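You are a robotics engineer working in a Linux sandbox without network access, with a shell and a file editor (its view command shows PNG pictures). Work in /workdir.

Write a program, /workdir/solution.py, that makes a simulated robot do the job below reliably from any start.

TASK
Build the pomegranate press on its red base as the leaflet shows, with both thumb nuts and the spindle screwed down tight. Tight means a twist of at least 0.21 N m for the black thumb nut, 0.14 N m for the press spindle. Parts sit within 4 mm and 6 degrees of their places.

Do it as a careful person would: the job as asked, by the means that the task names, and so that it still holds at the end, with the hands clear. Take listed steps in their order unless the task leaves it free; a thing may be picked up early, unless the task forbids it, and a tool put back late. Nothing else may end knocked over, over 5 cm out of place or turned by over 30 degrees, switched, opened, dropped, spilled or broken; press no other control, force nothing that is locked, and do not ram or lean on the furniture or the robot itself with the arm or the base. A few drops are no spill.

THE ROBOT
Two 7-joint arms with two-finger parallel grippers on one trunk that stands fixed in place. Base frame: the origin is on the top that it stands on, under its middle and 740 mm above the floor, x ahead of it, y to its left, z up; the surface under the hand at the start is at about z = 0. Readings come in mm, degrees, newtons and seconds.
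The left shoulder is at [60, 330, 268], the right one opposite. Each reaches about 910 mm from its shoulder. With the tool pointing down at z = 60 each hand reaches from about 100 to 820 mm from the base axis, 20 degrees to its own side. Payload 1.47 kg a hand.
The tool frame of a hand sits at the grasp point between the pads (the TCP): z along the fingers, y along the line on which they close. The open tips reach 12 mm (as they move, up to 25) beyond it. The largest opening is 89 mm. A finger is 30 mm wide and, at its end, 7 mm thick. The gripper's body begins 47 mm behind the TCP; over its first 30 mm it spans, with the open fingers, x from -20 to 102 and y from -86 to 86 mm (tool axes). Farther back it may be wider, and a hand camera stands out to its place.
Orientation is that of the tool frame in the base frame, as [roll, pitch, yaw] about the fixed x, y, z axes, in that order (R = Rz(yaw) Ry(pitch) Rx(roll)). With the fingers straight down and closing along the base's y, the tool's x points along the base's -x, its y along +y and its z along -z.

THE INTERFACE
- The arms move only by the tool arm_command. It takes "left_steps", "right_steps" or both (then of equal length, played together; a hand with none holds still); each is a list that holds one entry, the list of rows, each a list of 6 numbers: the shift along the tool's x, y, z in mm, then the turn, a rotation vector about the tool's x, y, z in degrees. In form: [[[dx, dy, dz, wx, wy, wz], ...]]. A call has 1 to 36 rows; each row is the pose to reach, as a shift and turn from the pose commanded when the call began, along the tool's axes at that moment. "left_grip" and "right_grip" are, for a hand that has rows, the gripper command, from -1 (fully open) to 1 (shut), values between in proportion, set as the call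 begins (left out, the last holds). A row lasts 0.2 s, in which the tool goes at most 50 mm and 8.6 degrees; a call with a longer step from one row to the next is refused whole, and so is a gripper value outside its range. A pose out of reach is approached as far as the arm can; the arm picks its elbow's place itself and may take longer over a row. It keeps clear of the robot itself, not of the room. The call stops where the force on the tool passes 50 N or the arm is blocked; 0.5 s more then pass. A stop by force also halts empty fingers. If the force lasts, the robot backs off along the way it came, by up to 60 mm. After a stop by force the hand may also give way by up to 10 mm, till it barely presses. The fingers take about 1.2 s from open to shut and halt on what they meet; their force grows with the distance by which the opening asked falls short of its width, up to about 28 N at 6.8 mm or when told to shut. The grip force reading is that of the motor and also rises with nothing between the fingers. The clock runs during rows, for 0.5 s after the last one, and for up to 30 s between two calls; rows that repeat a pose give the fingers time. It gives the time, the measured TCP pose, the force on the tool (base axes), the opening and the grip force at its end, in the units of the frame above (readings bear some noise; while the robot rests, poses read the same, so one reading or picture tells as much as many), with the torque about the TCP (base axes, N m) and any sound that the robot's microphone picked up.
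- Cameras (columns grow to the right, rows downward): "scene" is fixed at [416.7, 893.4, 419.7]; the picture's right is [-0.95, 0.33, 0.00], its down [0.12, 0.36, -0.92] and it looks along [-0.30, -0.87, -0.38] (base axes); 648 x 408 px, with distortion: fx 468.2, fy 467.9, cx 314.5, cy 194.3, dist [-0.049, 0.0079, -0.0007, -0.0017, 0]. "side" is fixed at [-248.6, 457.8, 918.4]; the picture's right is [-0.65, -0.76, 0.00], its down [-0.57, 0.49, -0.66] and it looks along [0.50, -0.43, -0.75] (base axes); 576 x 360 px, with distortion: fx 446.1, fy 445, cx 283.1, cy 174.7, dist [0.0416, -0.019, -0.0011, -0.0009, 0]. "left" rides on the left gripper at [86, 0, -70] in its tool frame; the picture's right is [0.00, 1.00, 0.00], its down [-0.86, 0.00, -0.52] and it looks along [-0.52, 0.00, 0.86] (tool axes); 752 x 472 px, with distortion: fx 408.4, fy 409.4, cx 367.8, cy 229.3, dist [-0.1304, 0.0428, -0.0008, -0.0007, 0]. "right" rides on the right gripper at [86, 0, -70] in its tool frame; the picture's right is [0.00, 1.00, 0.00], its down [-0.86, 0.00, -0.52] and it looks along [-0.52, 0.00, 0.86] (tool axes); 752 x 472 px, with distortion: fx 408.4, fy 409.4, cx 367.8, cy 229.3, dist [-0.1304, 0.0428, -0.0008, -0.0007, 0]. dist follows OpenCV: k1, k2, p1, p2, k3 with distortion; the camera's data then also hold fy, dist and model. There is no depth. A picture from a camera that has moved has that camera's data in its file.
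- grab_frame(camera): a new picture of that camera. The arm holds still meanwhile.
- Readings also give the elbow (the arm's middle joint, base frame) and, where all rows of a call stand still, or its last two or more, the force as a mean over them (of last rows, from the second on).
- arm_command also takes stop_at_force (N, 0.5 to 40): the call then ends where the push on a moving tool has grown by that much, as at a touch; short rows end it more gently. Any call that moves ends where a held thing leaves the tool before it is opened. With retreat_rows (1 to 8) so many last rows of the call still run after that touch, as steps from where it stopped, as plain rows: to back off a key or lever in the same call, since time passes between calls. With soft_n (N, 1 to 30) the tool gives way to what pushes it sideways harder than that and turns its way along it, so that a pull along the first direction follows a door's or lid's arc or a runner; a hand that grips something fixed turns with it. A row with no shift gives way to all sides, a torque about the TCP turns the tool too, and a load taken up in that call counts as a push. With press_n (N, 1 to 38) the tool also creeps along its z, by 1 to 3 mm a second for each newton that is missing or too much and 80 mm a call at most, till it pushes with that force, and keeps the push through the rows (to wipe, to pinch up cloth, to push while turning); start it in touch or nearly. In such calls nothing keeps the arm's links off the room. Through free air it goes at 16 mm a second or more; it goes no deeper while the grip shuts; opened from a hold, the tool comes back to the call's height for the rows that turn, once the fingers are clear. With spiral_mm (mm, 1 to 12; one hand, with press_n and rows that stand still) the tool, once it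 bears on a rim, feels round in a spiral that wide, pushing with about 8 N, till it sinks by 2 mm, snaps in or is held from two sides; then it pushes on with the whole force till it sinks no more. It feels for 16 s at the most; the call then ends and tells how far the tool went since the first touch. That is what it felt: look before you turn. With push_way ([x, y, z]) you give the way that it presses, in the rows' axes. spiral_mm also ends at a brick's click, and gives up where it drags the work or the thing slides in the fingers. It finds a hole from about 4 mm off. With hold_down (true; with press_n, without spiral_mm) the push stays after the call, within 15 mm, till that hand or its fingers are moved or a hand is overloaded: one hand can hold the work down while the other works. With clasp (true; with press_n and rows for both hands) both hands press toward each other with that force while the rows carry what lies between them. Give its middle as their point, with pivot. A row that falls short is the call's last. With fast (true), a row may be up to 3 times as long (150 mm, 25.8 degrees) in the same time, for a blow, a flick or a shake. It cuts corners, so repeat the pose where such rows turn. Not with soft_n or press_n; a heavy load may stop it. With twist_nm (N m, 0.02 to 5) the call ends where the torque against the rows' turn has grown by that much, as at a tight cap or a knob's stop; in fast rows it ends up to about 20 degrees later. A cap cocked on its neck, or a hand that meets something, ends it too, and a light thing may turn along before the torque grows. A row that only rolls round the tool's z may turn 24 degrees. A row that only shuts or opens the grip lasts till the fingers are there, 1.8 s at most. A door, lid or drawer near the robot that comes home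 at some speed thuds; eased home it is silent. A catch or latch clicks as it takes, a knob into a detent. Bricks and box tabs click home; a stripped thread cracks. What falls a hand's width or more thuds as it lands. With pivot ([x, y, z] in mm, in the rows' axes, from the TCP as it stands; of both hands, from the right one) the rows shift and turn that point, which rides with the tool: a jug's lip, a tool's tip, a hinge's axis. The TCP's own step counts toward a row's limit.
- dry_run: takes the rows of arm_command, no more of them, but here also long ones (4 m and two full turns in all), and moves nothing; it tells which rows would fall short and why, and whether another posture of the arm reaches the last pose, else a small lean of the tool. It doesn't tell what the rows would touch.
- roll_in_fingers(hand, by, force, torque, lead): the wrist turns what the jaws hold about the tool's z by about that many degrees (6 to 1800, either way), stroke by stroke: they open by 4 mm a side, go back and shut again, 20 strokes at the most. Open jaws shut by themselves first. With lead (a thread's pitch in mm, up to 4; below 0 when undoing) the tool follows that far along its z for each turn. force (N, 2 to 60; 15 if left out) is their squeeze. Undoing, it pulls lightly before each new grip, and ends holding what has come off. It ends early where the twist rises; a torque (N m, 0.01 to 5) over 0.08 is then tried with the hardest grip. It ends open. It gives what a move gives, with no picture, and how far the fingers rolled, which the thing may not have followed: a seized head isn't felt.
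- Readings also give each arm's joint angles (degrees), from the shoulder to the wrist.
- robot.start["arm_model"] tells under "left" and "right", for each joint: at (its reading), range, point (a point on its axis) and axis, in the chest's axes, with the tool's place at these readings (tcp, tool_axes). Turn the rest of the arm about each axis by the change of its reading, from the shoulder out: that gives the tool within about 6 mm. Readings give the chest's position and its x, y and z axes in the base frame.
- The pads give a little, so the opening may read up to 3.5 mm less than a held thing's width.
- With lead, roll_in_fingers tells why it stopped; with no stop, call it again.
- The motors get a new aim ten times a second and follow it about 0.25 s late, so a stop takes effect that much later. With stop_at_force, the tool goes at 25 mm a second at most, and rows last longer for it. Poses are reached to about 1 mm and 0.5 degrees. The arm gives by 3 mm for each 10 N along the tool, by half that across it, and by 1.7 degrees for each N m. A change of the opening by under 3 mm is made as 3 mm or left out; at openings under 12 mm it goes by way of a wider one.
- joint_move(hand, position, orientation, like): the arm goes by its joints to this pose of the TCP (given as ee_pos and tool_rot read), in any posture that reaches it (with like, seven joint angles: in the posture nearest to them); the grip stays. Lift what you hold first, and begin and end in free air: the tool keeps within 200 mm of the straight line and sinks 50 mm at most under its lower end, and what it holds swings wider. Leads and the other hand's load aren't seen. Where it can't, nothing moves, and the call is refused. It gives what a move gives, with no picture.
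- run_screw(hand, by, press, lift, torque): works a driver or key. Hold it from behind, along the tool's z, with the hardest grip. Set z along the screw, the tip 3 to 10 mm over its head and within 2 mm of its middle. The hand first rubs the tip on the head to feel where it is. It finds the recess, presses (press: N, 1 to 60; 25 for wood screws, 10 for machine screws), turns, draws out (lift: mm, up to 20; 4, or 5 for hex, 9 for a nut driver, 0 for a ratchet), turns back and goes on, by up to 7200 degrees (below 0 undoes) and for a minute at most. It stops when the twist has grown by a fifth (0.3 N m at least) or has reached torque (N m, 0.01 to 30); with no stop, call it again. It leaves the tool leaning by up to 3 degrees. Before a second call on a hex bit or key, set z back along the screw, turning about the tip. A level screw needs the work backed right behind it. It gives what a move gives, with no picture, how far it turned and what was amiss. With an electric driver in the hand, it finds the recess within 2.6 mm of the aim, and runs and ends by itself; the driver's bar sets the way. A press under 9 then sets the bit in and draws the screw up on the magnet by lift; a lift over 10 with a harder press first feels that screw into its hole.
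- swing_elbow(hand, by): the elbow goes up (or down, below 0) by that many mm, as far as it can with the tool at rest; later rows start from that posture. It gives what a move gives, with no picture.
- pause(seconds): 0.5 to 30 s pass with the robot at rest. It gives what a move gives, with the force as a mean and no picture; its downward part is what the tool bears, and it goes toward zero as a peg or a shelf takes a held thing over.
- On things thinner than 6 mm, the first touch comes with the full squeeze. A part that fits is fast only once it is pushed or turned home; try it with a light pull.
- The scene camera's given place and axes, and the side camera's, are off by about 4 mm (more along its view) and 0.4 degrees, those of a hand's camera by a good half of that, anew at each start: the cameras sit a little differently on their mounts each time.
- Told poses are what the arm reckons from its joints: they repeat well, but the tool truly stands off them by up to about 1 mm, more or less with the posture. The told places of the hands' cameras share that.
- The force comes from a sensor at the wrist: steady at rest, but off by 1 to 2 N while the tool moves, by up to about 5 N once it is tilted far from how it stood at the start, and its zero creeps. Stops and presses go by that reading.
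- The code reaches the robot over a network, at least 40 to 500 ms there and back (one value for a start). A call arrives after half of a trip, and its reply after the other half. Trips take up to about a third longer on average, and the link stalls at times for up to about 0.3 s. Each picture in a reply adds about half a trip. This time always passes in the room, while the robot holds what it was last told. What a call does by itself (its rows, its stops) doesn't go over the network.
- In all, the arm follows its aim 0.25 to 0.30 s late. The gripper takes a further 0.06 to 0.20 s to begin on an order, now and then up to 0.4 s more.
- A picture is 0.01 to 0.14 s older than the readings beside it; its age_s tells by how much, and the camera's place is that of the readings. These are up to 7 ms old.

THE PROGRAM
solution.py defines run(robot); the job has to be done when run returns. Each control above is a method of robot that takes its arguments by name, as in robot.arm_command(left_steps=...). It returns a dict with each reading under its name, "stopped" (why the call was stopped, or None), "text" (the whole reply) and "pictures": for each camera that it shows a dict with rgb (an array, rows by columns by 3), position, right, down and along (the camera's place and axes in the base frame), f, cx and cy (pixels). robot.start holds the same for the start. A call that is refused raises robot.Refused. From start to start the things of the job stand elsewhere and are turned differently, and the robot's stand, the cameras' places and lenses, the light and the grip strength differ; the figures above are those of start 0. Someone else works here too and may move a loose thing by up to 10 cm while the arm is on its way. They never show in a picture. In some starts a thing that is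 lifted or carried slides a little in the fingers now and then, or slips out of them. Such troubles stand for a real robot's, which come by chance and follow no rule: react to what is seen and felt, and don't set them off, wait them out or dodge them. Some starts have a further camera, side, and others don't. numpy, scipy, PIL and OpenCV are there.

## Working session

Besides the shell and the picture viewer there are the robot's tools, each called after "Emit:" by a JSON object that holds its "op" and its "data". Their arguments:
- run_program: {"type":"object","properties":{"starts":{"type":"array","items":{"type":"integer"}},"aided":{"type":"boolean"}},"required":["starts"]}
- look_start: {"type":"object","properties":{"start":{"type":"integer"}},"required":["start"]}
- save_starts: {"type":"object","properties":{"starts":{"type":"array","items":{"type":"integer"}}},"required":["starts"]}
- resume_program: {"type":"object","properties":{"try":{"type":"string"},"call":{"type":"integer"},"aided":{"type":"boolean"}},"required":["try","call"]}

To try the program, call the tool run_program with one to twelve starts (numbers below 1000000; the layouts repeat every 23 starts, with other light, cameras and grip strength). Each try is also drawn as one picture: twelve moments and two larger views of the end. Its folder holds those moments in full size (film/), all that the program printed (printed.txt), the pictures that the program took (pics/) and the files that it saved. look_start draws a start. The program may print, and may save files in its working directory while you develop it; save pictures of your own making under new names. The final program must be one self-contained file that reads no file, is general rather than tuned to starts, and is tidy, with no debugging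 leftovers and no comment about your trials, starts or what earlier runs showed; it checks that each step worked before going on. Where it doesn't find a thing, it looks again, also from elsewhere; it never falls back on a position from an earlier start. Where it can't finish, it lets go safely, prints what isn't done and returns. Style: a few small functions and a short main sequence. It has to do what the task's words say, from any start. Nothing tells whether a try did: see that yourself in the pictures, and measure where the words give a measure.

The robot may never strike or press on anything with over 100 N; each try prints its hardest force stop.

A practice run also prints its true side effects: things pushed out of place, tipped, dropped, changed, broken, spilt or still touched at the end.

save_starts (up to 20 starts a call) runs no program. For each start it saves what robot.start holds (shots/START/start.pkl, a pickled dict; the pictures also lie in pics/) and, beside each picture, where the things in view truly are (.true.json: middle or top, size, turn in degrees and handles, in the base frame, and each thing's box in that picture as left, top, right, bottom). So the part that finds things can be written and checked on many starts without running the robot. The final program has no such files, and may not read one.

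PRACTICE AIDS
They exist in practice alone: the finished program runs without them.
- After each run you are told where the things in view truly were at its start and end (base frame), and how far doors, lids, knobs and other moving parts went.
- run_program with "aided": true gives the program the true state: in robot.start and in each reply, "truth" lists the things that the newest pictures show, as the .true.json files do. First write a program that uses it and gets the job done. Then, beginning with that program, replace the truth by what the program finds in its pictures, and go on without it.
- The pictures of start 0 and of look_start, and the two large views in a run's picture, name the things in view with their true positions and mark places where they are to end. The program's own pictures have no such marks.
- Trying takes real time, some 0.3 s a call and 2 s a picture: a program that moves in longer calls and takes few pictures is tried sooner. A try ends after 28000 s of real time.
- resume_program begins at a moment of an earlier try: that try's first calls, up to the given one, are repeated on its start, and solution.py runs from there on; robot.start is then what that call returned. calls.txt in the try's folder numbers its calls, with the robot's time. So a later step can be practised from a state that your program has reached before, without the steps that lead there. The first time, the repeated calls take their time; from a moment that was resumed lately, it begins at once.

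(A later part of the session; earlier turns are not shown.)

View /workdir/tmp/scenes0.png

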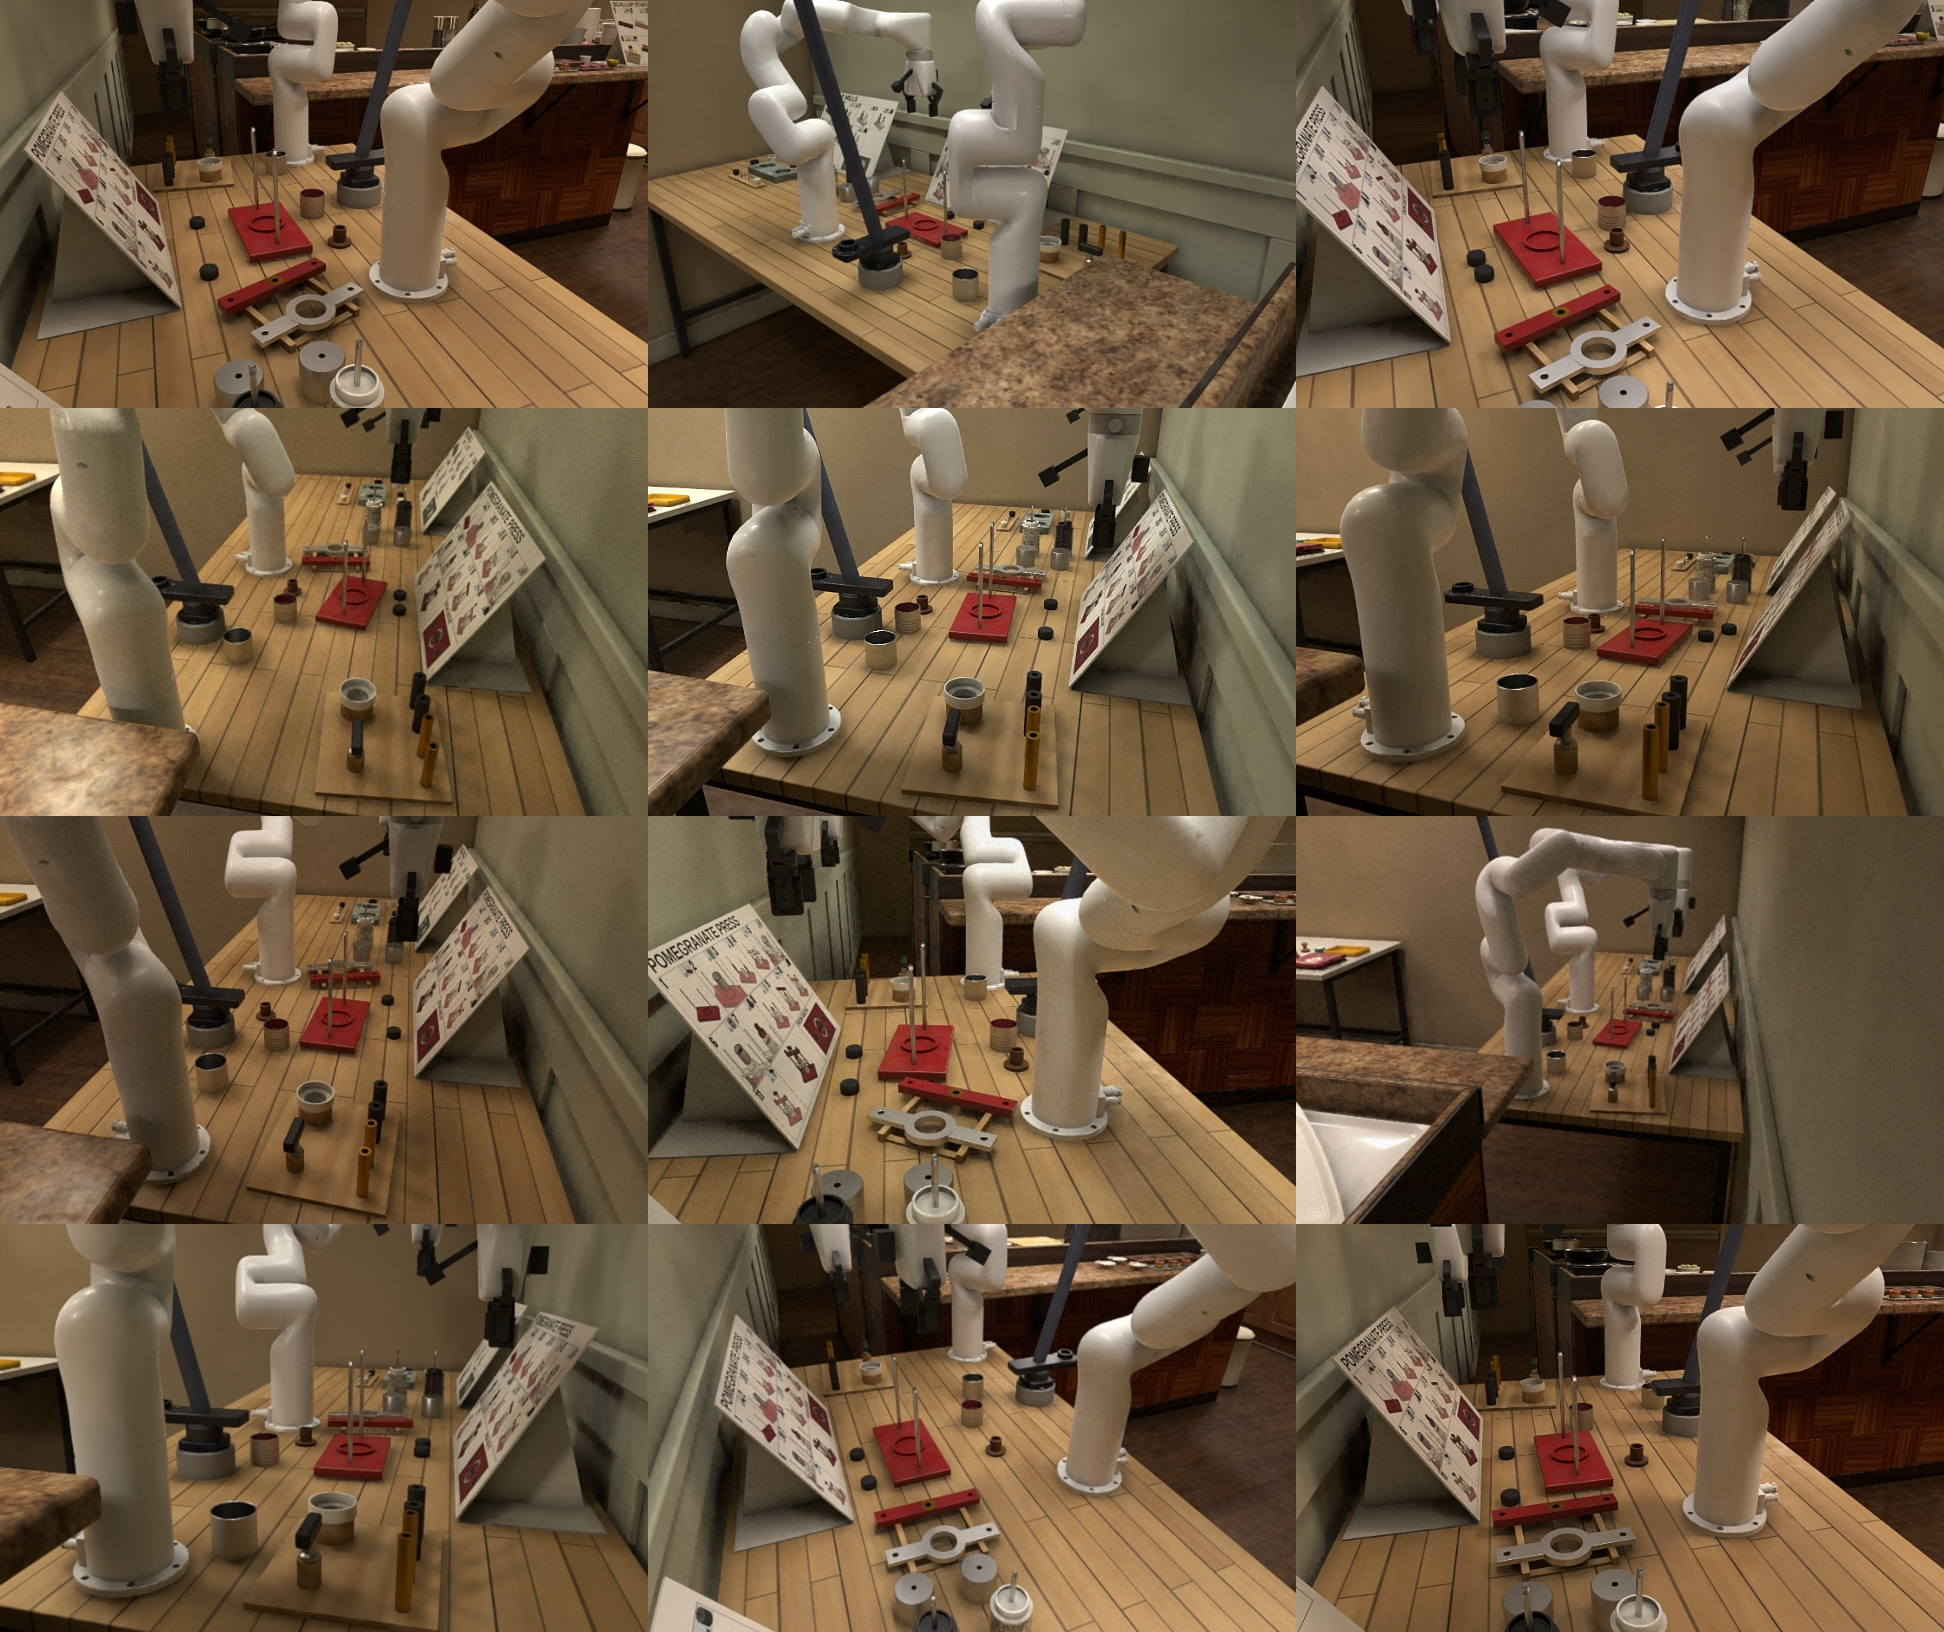

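```bash
cd /workdir; cat > solution.py <<'E'
import numpy as np, pickle
from scipy.spatial.transform import Rotation as Rot

def rot(rpy): return Rot.from_euler('xyz', rpy, degrees=True)
class Arm:
    def __init__(s, robot, hand):
        s.r, s.h = robot, hand
        s.last = robot.start
    @property
    def p(s): return np.array(s.last[s.h+'_ee_pos'])
    @property
    def R(s): return rot(s.last[s.h+'_tool_rot'])
    def go(s, p, R=None, **kw):
        R = R if R is not None else s.R
        d = s.R.inv().apply(np.array(p)-s.p); w = (s.R.inv()*R).as_rotvec(degrees=True)
        n = int(max(1, np.ceil(max(np.linalg.norm(d)/40, np.linalg.norm(w)/8))))
        rows = [list(np.r_[d, w]*(i+1)/n) for i in range(n)]
        s.last = s.r.arm_command(**{s.h+'_steps':[rows]}, **kw)
        print(s.last['text'], list(s.last['pictures']))
        return s.last
def down(yaw, pitch=0): return Rot.from_euler('z', yaw, degrees=True)*Rot.from_euler('y', pitch, degrees=True)*rot([180,0,180])
def run(robot):
    L, Rr = Arm(robot,'left'), Arm(robot,'right')
    print([m for m in dir(robot) if not m.startswith('_')])
    def snap(h):
        r = robot.grab_frame(camera=h); print(r.keys()); print(r['text'])
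    L.go([330, 200, 300], down(0,-15)); snap('left')
    L.go([430, 190, 290], down(0,-15)); snap('left')
    L.go([400, 190, 240], down(0,-15)); snap('left')
    L.go([400, 90, 250], down(0,-15)); snap('left')
    L.go([430, 90, 290], down(0,-15)); snap('left')
    L.go([330, 330, 300], down(0)); 
    Rr.go([400, -10, 250], down(0,-15)); snap('right')
    Rr.go([430, -10, 290], down(0,-15)); snap('right')
    Rr.go([270, -270, 250], down(0)); snap('right')
    Rr.go([270, -270, 150], down(0)); snap('right')
    L.go([230, 340, 200], down(0)); snap('left')
    L.go([230, 340, 300], down(0)); 
    L.go([200, 100, 300], down(0,20)); snap('left')
E
```

```text
(no output)
```

Emit:
{"op": "run_program", "data": {"starts": [0], "aided": true}}

```text
start 0: the program ran to its end; ended at 24 s after 24 calls; force stops 0; side effects: none; picture: runs/003_start0/film.png
truly, at the start (base frame, mm): red press base middle [236.0, 93.0, 97.0], turned -89.0 degrees; steel juice beaker middle [129.0, -240.0, 26.0], turned -178.0 degrees; black spacer middle [403.0, -221.0, 42.0], turned 173.0 degrees; brass spacer middle [390.0, -326.0, 48.0], turned 173.0 degrees; black spacer middle [396.0, -274.0, 42.0], turned 173.0 degrees; brass spacer middle [383.0, -379.0, 48.0], turned 173.0 degrees; funnel bridge middle [242.0, 378.0, 18.0], turned 21.0 degrees; white drip spout middle [301.0, -229.0, 34.0], turned 173.0 degrees; seed basket middle [125.0, 38.0, 25.0], turned -168.0 degrees; wooden plunger middle [118.0, 176.0, 17.0], turned -153.0 degrees; red crossbar middle [273.0, 298.0, 21.0], turned 21.0 degrees; black thumb nut middle [362.0, 210.0, 9.0], turned 151.0 degrees; black thumb nut middle [361.0, 15.0, 9.0], turned 180.0 degrees; press spindle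 middle [287.0, -343.0, 46.0], turned -97.0 degrees; leaflet middle [519.0, 84.0, 133.0], turned -87.0 degrees; bar rest middle [257.0, 340.0, 7.0], turned 21.0 degrees
truly, at the end (base frame, mm): red press base middle [236.0, 93.0, 97.0], turned -89.0 degrees; steel juice beaker middle [129.0, -240.0, 26.0], turned -178.0 degrees; black spacer middle [403.0, -221.0, 42.0], turned 173.0 degrees; brass spacer middle [390.0, -326.0, 48.0], turned 173.0 degrees; black spacer middle [396.0, -274.0, 42.0], turned 173.0 degrees; brass spacer middle [383.0, -379.0, 48.0], turned 173.0 degrees; funnel bridge middle [242.0, 378.0, 18.0], turned 21.0 degrees; white drip spout middle [301.0, -229.0, 34.0], turned 173.0 degrees; seed basket middle [125.0, 38.0, 25.0], turned -168.0 degrees; wooden plunger middle [118.0, 176.0, 17.0], turned -153.0 degrees; red crossbar middle [273.0, 298.0, 21.0], turned 21.0 degrees; black thumb nut middle [362.0, 210.0, 9.0], turned 151.0 degrees; black thumb nut middle [361.0, 15.0, 9.0], turned 180.0 degrees; press spindle middle [287.0, -343.0, 46.0], turned -97.0 degrees; press parts board middle [333.0, -293.0, 20.0], turned -97.0 degrees; leaflet middle [519.0, 84.0, 133.0], turned -87.0 degrees
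, -0.1, -179.8]
left_contact_force: [0.0, -0.4, 0.4]
left_ft_torque: [0.07, 0.02, 0.0]
left_grip_width: 88.8
left_grasp_force: 0.1
left_joint angles: [53.9, -84.6, -35.3, 161.5, -35.9, 100.1, -136.7]
left_elbow: [-85.0, 579.9, 338.0]
left hand out of reach, approached as far as the arm can: row 4 (row 4: the arm would meet the robot's body; short by 15.0 mm and 0.0 degrees)
right_ee_pos: [269.1, -270.3, 149.9]
right_tool_rot: [179.9, -0.2, 179.8]
right_contact_force: [-0.1, -0.4, 0.3]
right_ft_torque: [0.05, -0.01, 0.0]
right_grip_width: 88.8
right_grasp_force: 0.0
right_joint angles: [33.6, -53.5, -18.7, 169.3, -16.5, 63.7, -150.1]
right_elbow: [-102.1, -458.1, 481.9]
left joints allow a turn about the tool's z of: [70.0, -350.0]
chest position: [-0.1, 0.2, 267.9]
chest axes: [[1.0, 0.0, 0.0], [0.0, 1.0, 0.0], [0.0, 0.0, 1.0]] []
dict_keys(['stopped', 'text', 'taken', 'truth', 'pictures'])
taken
t: 21.8
left_ee_pos: [230.2, 339.0, 300.1]
left_tool_rot: [-179.9, 0.1, 179.7]
left_contact_force: [0.0, -0.3, -0.2]
left_ft_torque: [0.04, 0.01, 0.0]
left_grip_width: 88.8
left_grasp_force: 0.0
left_joint angles: [58.4, -78.5, -25.5, 146.9, -26.4, 108.3, -136.3]
left_elbow: [-65.8, 578.1, 373.2]
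right_ee_pos: [269.2, -270.4, 149.9]
right_tool_rot: [179.9, -0.2, 179.8]
right_contact_force: [0.1, -0.1, 0.0]
right_ft_torque: [0.02, 0.02, 0.0]
right_grip_width: 88.8
right_grasp_force: 0.1
right_joint angles: [33.6, -53.5, -18.7, 169.3, -16.5, 63.7, -150.1]
right_elbow: [-102.1, -458.1, 481.9]
left joints allow a turn about the tool's z of: [120.0, -310.0]
chest position: [-0.1, 0.2, 267.9]
chest axes: [[1.0, 0.0, 0.0], [0.0, 1.0, 0.0], [0.0, 0.0, 1.0]] []
t: 23.9
left_ee_pos: [201.3, 100.2, 299.5]
left_tool_rot: [179.3, -20.2, -179.8]
left_contact_force: [0.0, -0.4, 0.2]
left_ft_torque: [0.05, 0.0, -0.03]
left_grip_width: 88.8
left_grasp_force: 0.1
left_joint angles: [78.4, -33.9, -25.2, 132.7, 3.1, 89.9, -121.7]
left_elbow: [57.0, 456.2, 538.1]
right_ee_pos: [269.2, -270.4, 149.9]
right_tool_rot: [179.9, -0.1, 179.8]
right_contact_force: [0.0, -0.4, 0.4]
right_ft_torque: [0.05, 0.0, 0.0]
right_grip_width: 88.8
right_grasp_force: 0.1
right_joint angles: [33.6, -53.5, -18.7, 169.3, -16.5, 63.7, -150.1]
right_elbow: [-102.1, -458.1, 481.9]
left joints allow a turn about the tool's z of: [130.0, -360.0]
chest position: [-0.1, 0.2, 267.9]
chest axes: [[1.0, 0.0, 0.0], [0.0, 1.0, 0.0], [0.0, 0.0, 1.0]] []
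dict_keys(['stopped', 'text', 'taken', 'truth', 'pictures'])
taken
```

```bash
cd /workdir; ls -R runs/003_start0 | head -60; cat runs/003_start0/calls.txt | cut -c1-200; head -c 3000 runs/003_start0/printed.txt; grep -n "reach\|allow" runs/003_start0/printed.txt
```

```text
runs/003_start0:
calls.txt
film
film.png
pics
printed.txt
solution.py

runs/003_start0/film:
00_0s.png
01_0s.png
02_6s.png
03_6s.png
04_11s.png
05_11s.png
06_16s.png
07_16s.png
08_22s.png
09_22s.png
10_24s.png
11_24s.png

runs/003_start0/pics:
000_left.json
000_left.png
000_right.json
000_right.png
000_scene.json
000_scene.png
000_side.json
000_side.png
002_left.json
002_left.png
004_left.json
004_left.png
006_left.json
006_left.png
009_left.json
009_left.png
011_left.json
011_left.png
015_right.json
015_right.png
017_right.json
017_right.png
020_right.json
020_right.png
022_right.json
022_right.png
024_left.json
024_left.png
028_left.json
028_left.png
1 1.1 s arm_command
2 1.4 s grab_frame
3 2.8 s arm_command
4 3.1 s grab_frame
5 4.4 s arm_command
6 4.6 s grab_frame
7 6.1 s arm_command
8 6.3 s grab_frame
9 7.5 s arm_command
10 7.7 s grab_frame
11 10.0 s arm_command
12 11.3 s arm_command
13 11.5 s grab_frame
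14 12.9 s arm_command
15 13.2 s grab_frame
16 16.5 s arm_command
17 16.7 s grab_frame
18 18.3 s arm_command
19 18.5 s grab_frame
20 20.1 s arm_command
21 20.4 s grab_frame
22 21.8 s arm_command
23 23.9 s arm_command
24 24.1 s grab_frame
['Refused', 'start']
t: 1.1
left_ee_pos: [329.2, 200.4, 299.5]
left_tool_rot: [180.0, 15.3, 179.8]
left_contact_force: [-0.3, -0.1, 0.2]
left_ft_torque: [0.01, -0.04, 0.01]
left_grip_width: 88.8
left_grasp_force: 0.0
left_joint angles: [74.9, -56.6, -28.0, 145.3, -36.4, 80.4, -119.4]
left_elbow: [27.0, 547.9, 468.2]
right_ee_pos: [383.9, -79.6, 335.2]
right_tool_rot: [180.0, -0.1, 179.9]
right_contact_force: [0.0, -0.2, -0.2]
right_ft_torque: [0.03, 0.0, 0.0]
right_grip_width: 88.8
right_grasp_force: 0.1
right_joint angles: [43.6, -13.6, -5.2, 113.5, -1.2, 80.1, -141.1]
right_elbow: [49.9, -345.9, 565.1]
left joints allow a turn about the tool's z of: [100.0, -360.0]
chest position: [-0.1, 0.2, 267.9]
chest axes: [[1.0, 0.0, 0.0], [0.0, 1.0, 0.0], [0.0, 0.0, 1.0]] []
dict_keys(['stopped', 'text', 'taken', 'truth', 'pictures'])
taken
t: 2.8
left_ee_pos: [431.3, 190.8, 290.3]
left_tool_rot: [179.9, 14.5, -179.8]
left_contact_force: [0.1, 0.0, 0.5]
left_ft_torque: [0.0, 0.02, 0.01]
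left_grip_width: 88.8
left_grasp_force: 0.2
left_joint angles: [81.4, -40.3, -44.9, 133.3, -39.6, 70.1, -126.7]
left_elbow: [73.2, 495.2, 515.9]
right_ee_pos: [383.9, -79.7, 335.4]
right_tool_rot: [180.0, 0.0, 179.9]
right_contact_force: [-0.2, 0.2, 0.1]
right_ft_torque: [-0.03, -0.03, 0.0]
right_grip_width: 88.8
right_grasp_force: 0.0
right_joint angles: [43.6, -13.6, -5.1, 113.5, -1.2, 80.1, -141.1]
right_elbow: [49.9, -345.9, 565.1]
left joints allow a turn about the tool's z of: [70.0, -360.0]
chest position: [-0.1, 0.2, 267.9]
chest axes: [[1.0, 0.0, 0.0], [0.0, 1.0, 0.0], [0.0, 0.0, 1.0]] []
dict_keys(['stopped', 'text', 'taken', 'truth', 'pictures'])
taken
t: 4.4
left_ee_pos: [399.6, 189.2, 240.0]
left_tool_rot: [-180.0, 15.1, 179.9]
left_contact_force: [0.0, -0.3, 0.3]
left_ft_torque: [0.03, -0.03, 0.02]
left_grip_width: 88.8
left_grasp_force: 0.1
left_joint angles: [78.8, -44.5, -44.0, 144.7, -44.0, 64.6, -121.3]
left_elbow: [61.0, 511.8, 504.1]
right_ee_pos: [383.8, -79.6, 335.3]
right_tool_rot: [180.0, 0.0, 179.9]
right_contact_force: [-0.4, 0.1, 0.3]
right_ft_torque: [-0.02, -0.05, 0.01]
right_grip_width: 88.8
right_grasp_force: 0.0
right_joint angles: [43.6, -13.6, -5.1, 113.5, -1.2, 80.1, -141.1]
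right_elbow: [49.9, -345.9, 565.1]
left joints allow a turn about the tool's z of: [70.0, -360.0]
chest position: [-0.1, 0.2, 267.9]
chest axes: [[1.0, 0.0, 0.0], [0.0, 1.0, 0.0], [0.0, 0.0, 1.0]] []
dict_keys(['stopped', 'text', 'taken', 'truth', 'pictures'])
taken
t: 6.1
left_ee_pos: [400.3, 89.8, 250.1]
left_tool_rot: [179.8, 15.1, 179.9]
left_contact_force: [-0.1, -0.1, 0.3]
left_ft_torque: [-0.01, 0.0, 0.0]
left_grip_width: 88.8
left_grasp_force: 0.0
left_joint angles: [90.9, -28.2, -44.9, 134.7, -36.0, 60.4, -115.4]
left_elbow: [98.9, 435.1, 544.0]
right_ee_pos: [383.9, -79.7, 335.3]
right_tool_rot: [180.0, 0.0, 179.9]
right_contact_force: [0.0, -0.2, 0.2]
right_ft_torque: [0.03, 0.01, 0.0]
right_grip_width: 88.8
right_grasp_force: 0.2
right_joint angles: [43.19:left joints allow a turn about the tool's z of: [100.0, -360.0]
41:left joints allow a turn about the tool's z of: [70.0, -360.0]
63:left joints allow a turn about the tool's z of: [70.0, -360.0]
85:left joints allow a turn about the tool's z of: [80.0, -310.0]
107:left joints allow a turn about the tool's z of: [70.0, -310.0]
129:left joints allow a turn about the tool's z of: [90.0, -360.0]
149:right joints allow a turn about the tool's z of: [300.0, -50.0]
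171:right joints allow a turn about the tool's z of: [300.0, -40.0]
193:right joints allow a turn about the tool's z of: [300.0, -100.0]
215:right joints allow a turn about the tool's z of: [350.0, -70.0]
229:left hand out of reach, approached as far as the arm can: row 4 (row 4: the arm would meet the robot's body; short by 15.0 mm and 0.0 degrees)
238:left joints allow a turn about the tool's z of: [70.0, -350.0]
260:left joints allow a turn about the tool's z of: [120.0, -310.0]
280:left joints allow a turn about the tool's z of: [130.0, -360.0]
```

View /workdir/runs/003_start0/film.png

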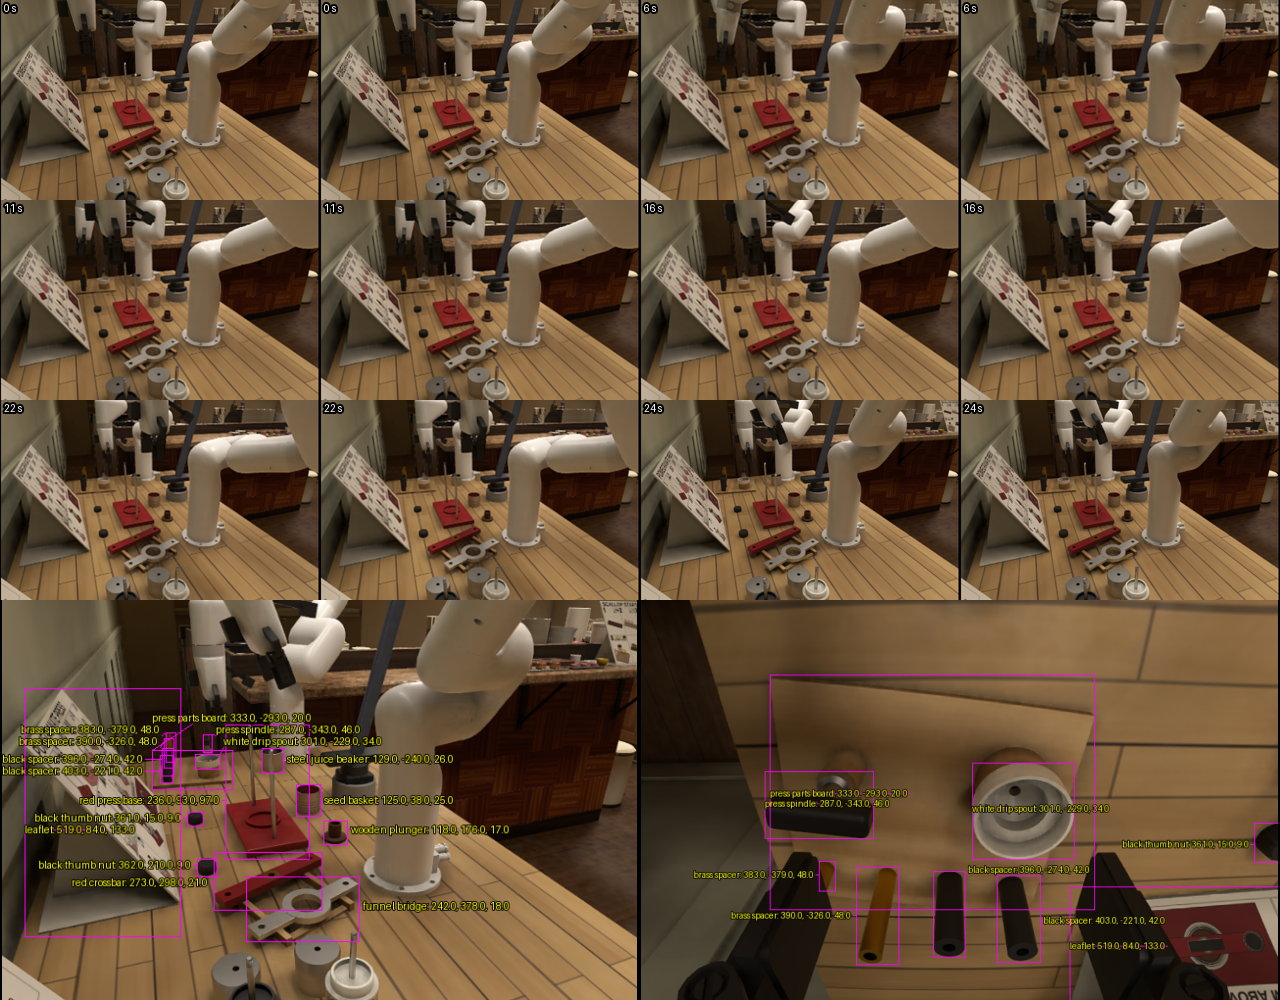

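```bash
cd /workdir; python3 -c "
import cv2,numpy as np
P='runs/003_start0/pics/'
ims=[cv2.rotate(cv2.imread(P+n+'.png'),cv2.ROTATE_180) for n in ['004_left','006_left','009_left','011_left','015_right','017_right']]
for i,im in enumerate(ims): cv2.imwrite(f'tmp/leaf{i}.png',cv2.resize(im,None,fx=2.4,fy=2.4,interpolation=cv2.INTER_CUBIC))
"
```

```text
(no output)
```

View /workdir/tmp/leaf3.png

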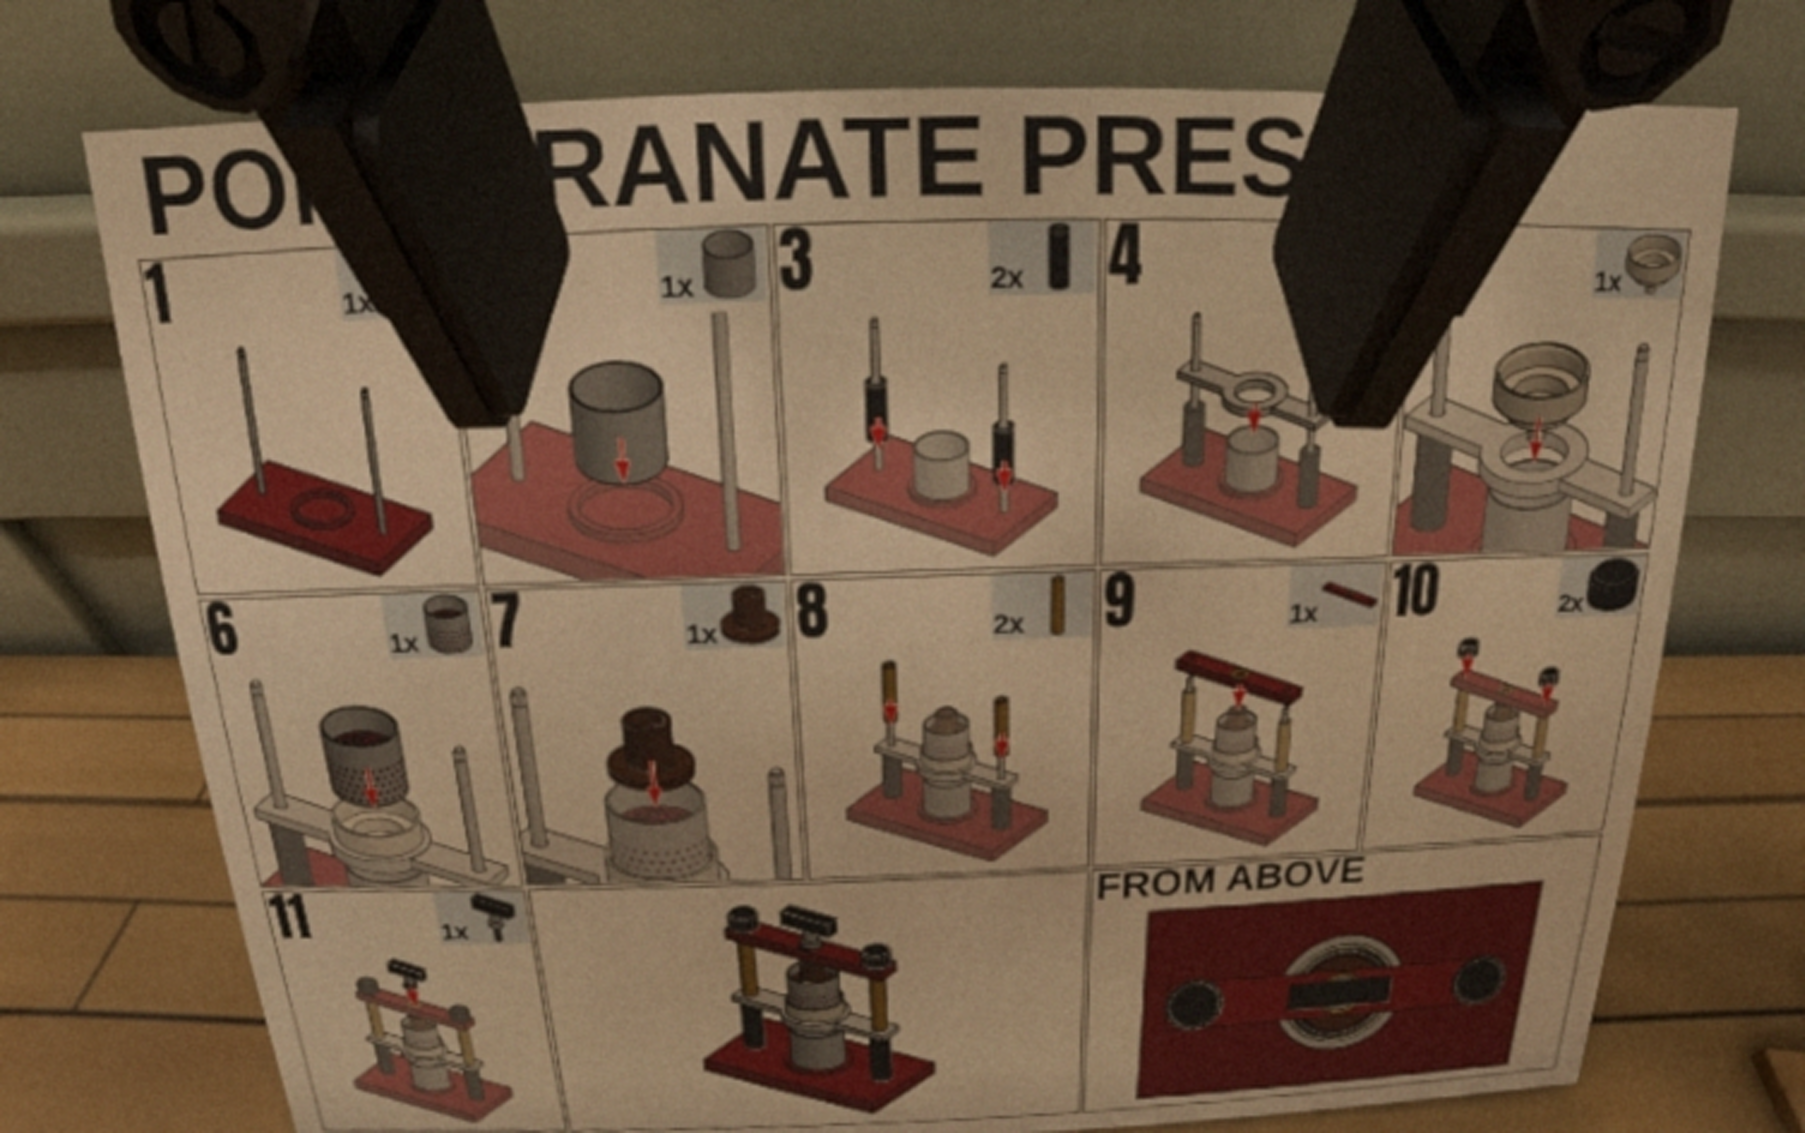

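View /workdir/tmp/leaf2.png

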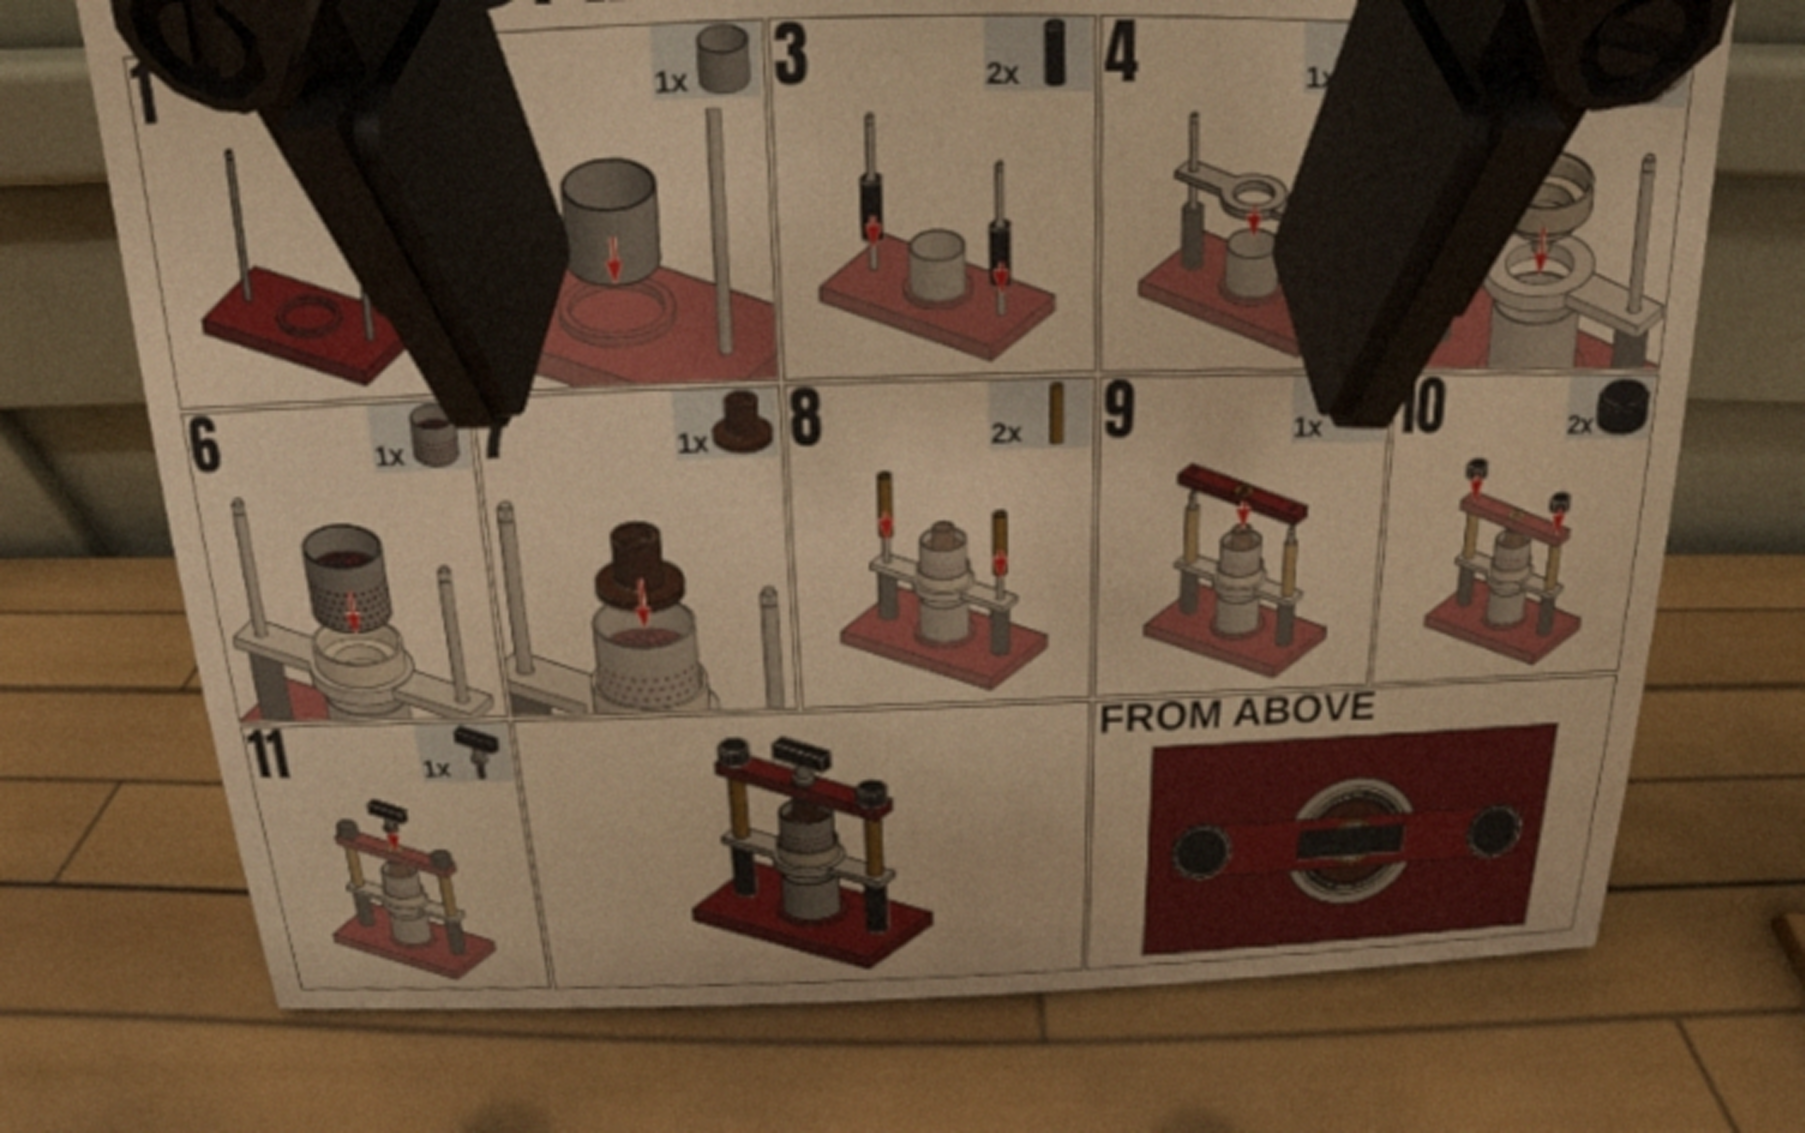

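```bash
cd /workdir; python3 -c "
import cv2,numpy as np
P='runs/003_start0/pics/'
ims=[cv2.imread(P+n+'.png') for n in ['020_right','022_right','024_left','028_left']]
ims=[cv2.resize(np.clip(255*(im/255.)**0.7,0,255).astype('uint8'),None,fx=1.3,fy=1.3,interpolation=cv2.INTER_CUBIC) for im in ims]
cv2.imwrite('tmp/a.png',np.vstack([np.hstack(ims[:2]),np.hstack(ims[2:])]))
"
```

```text
(no output)
```

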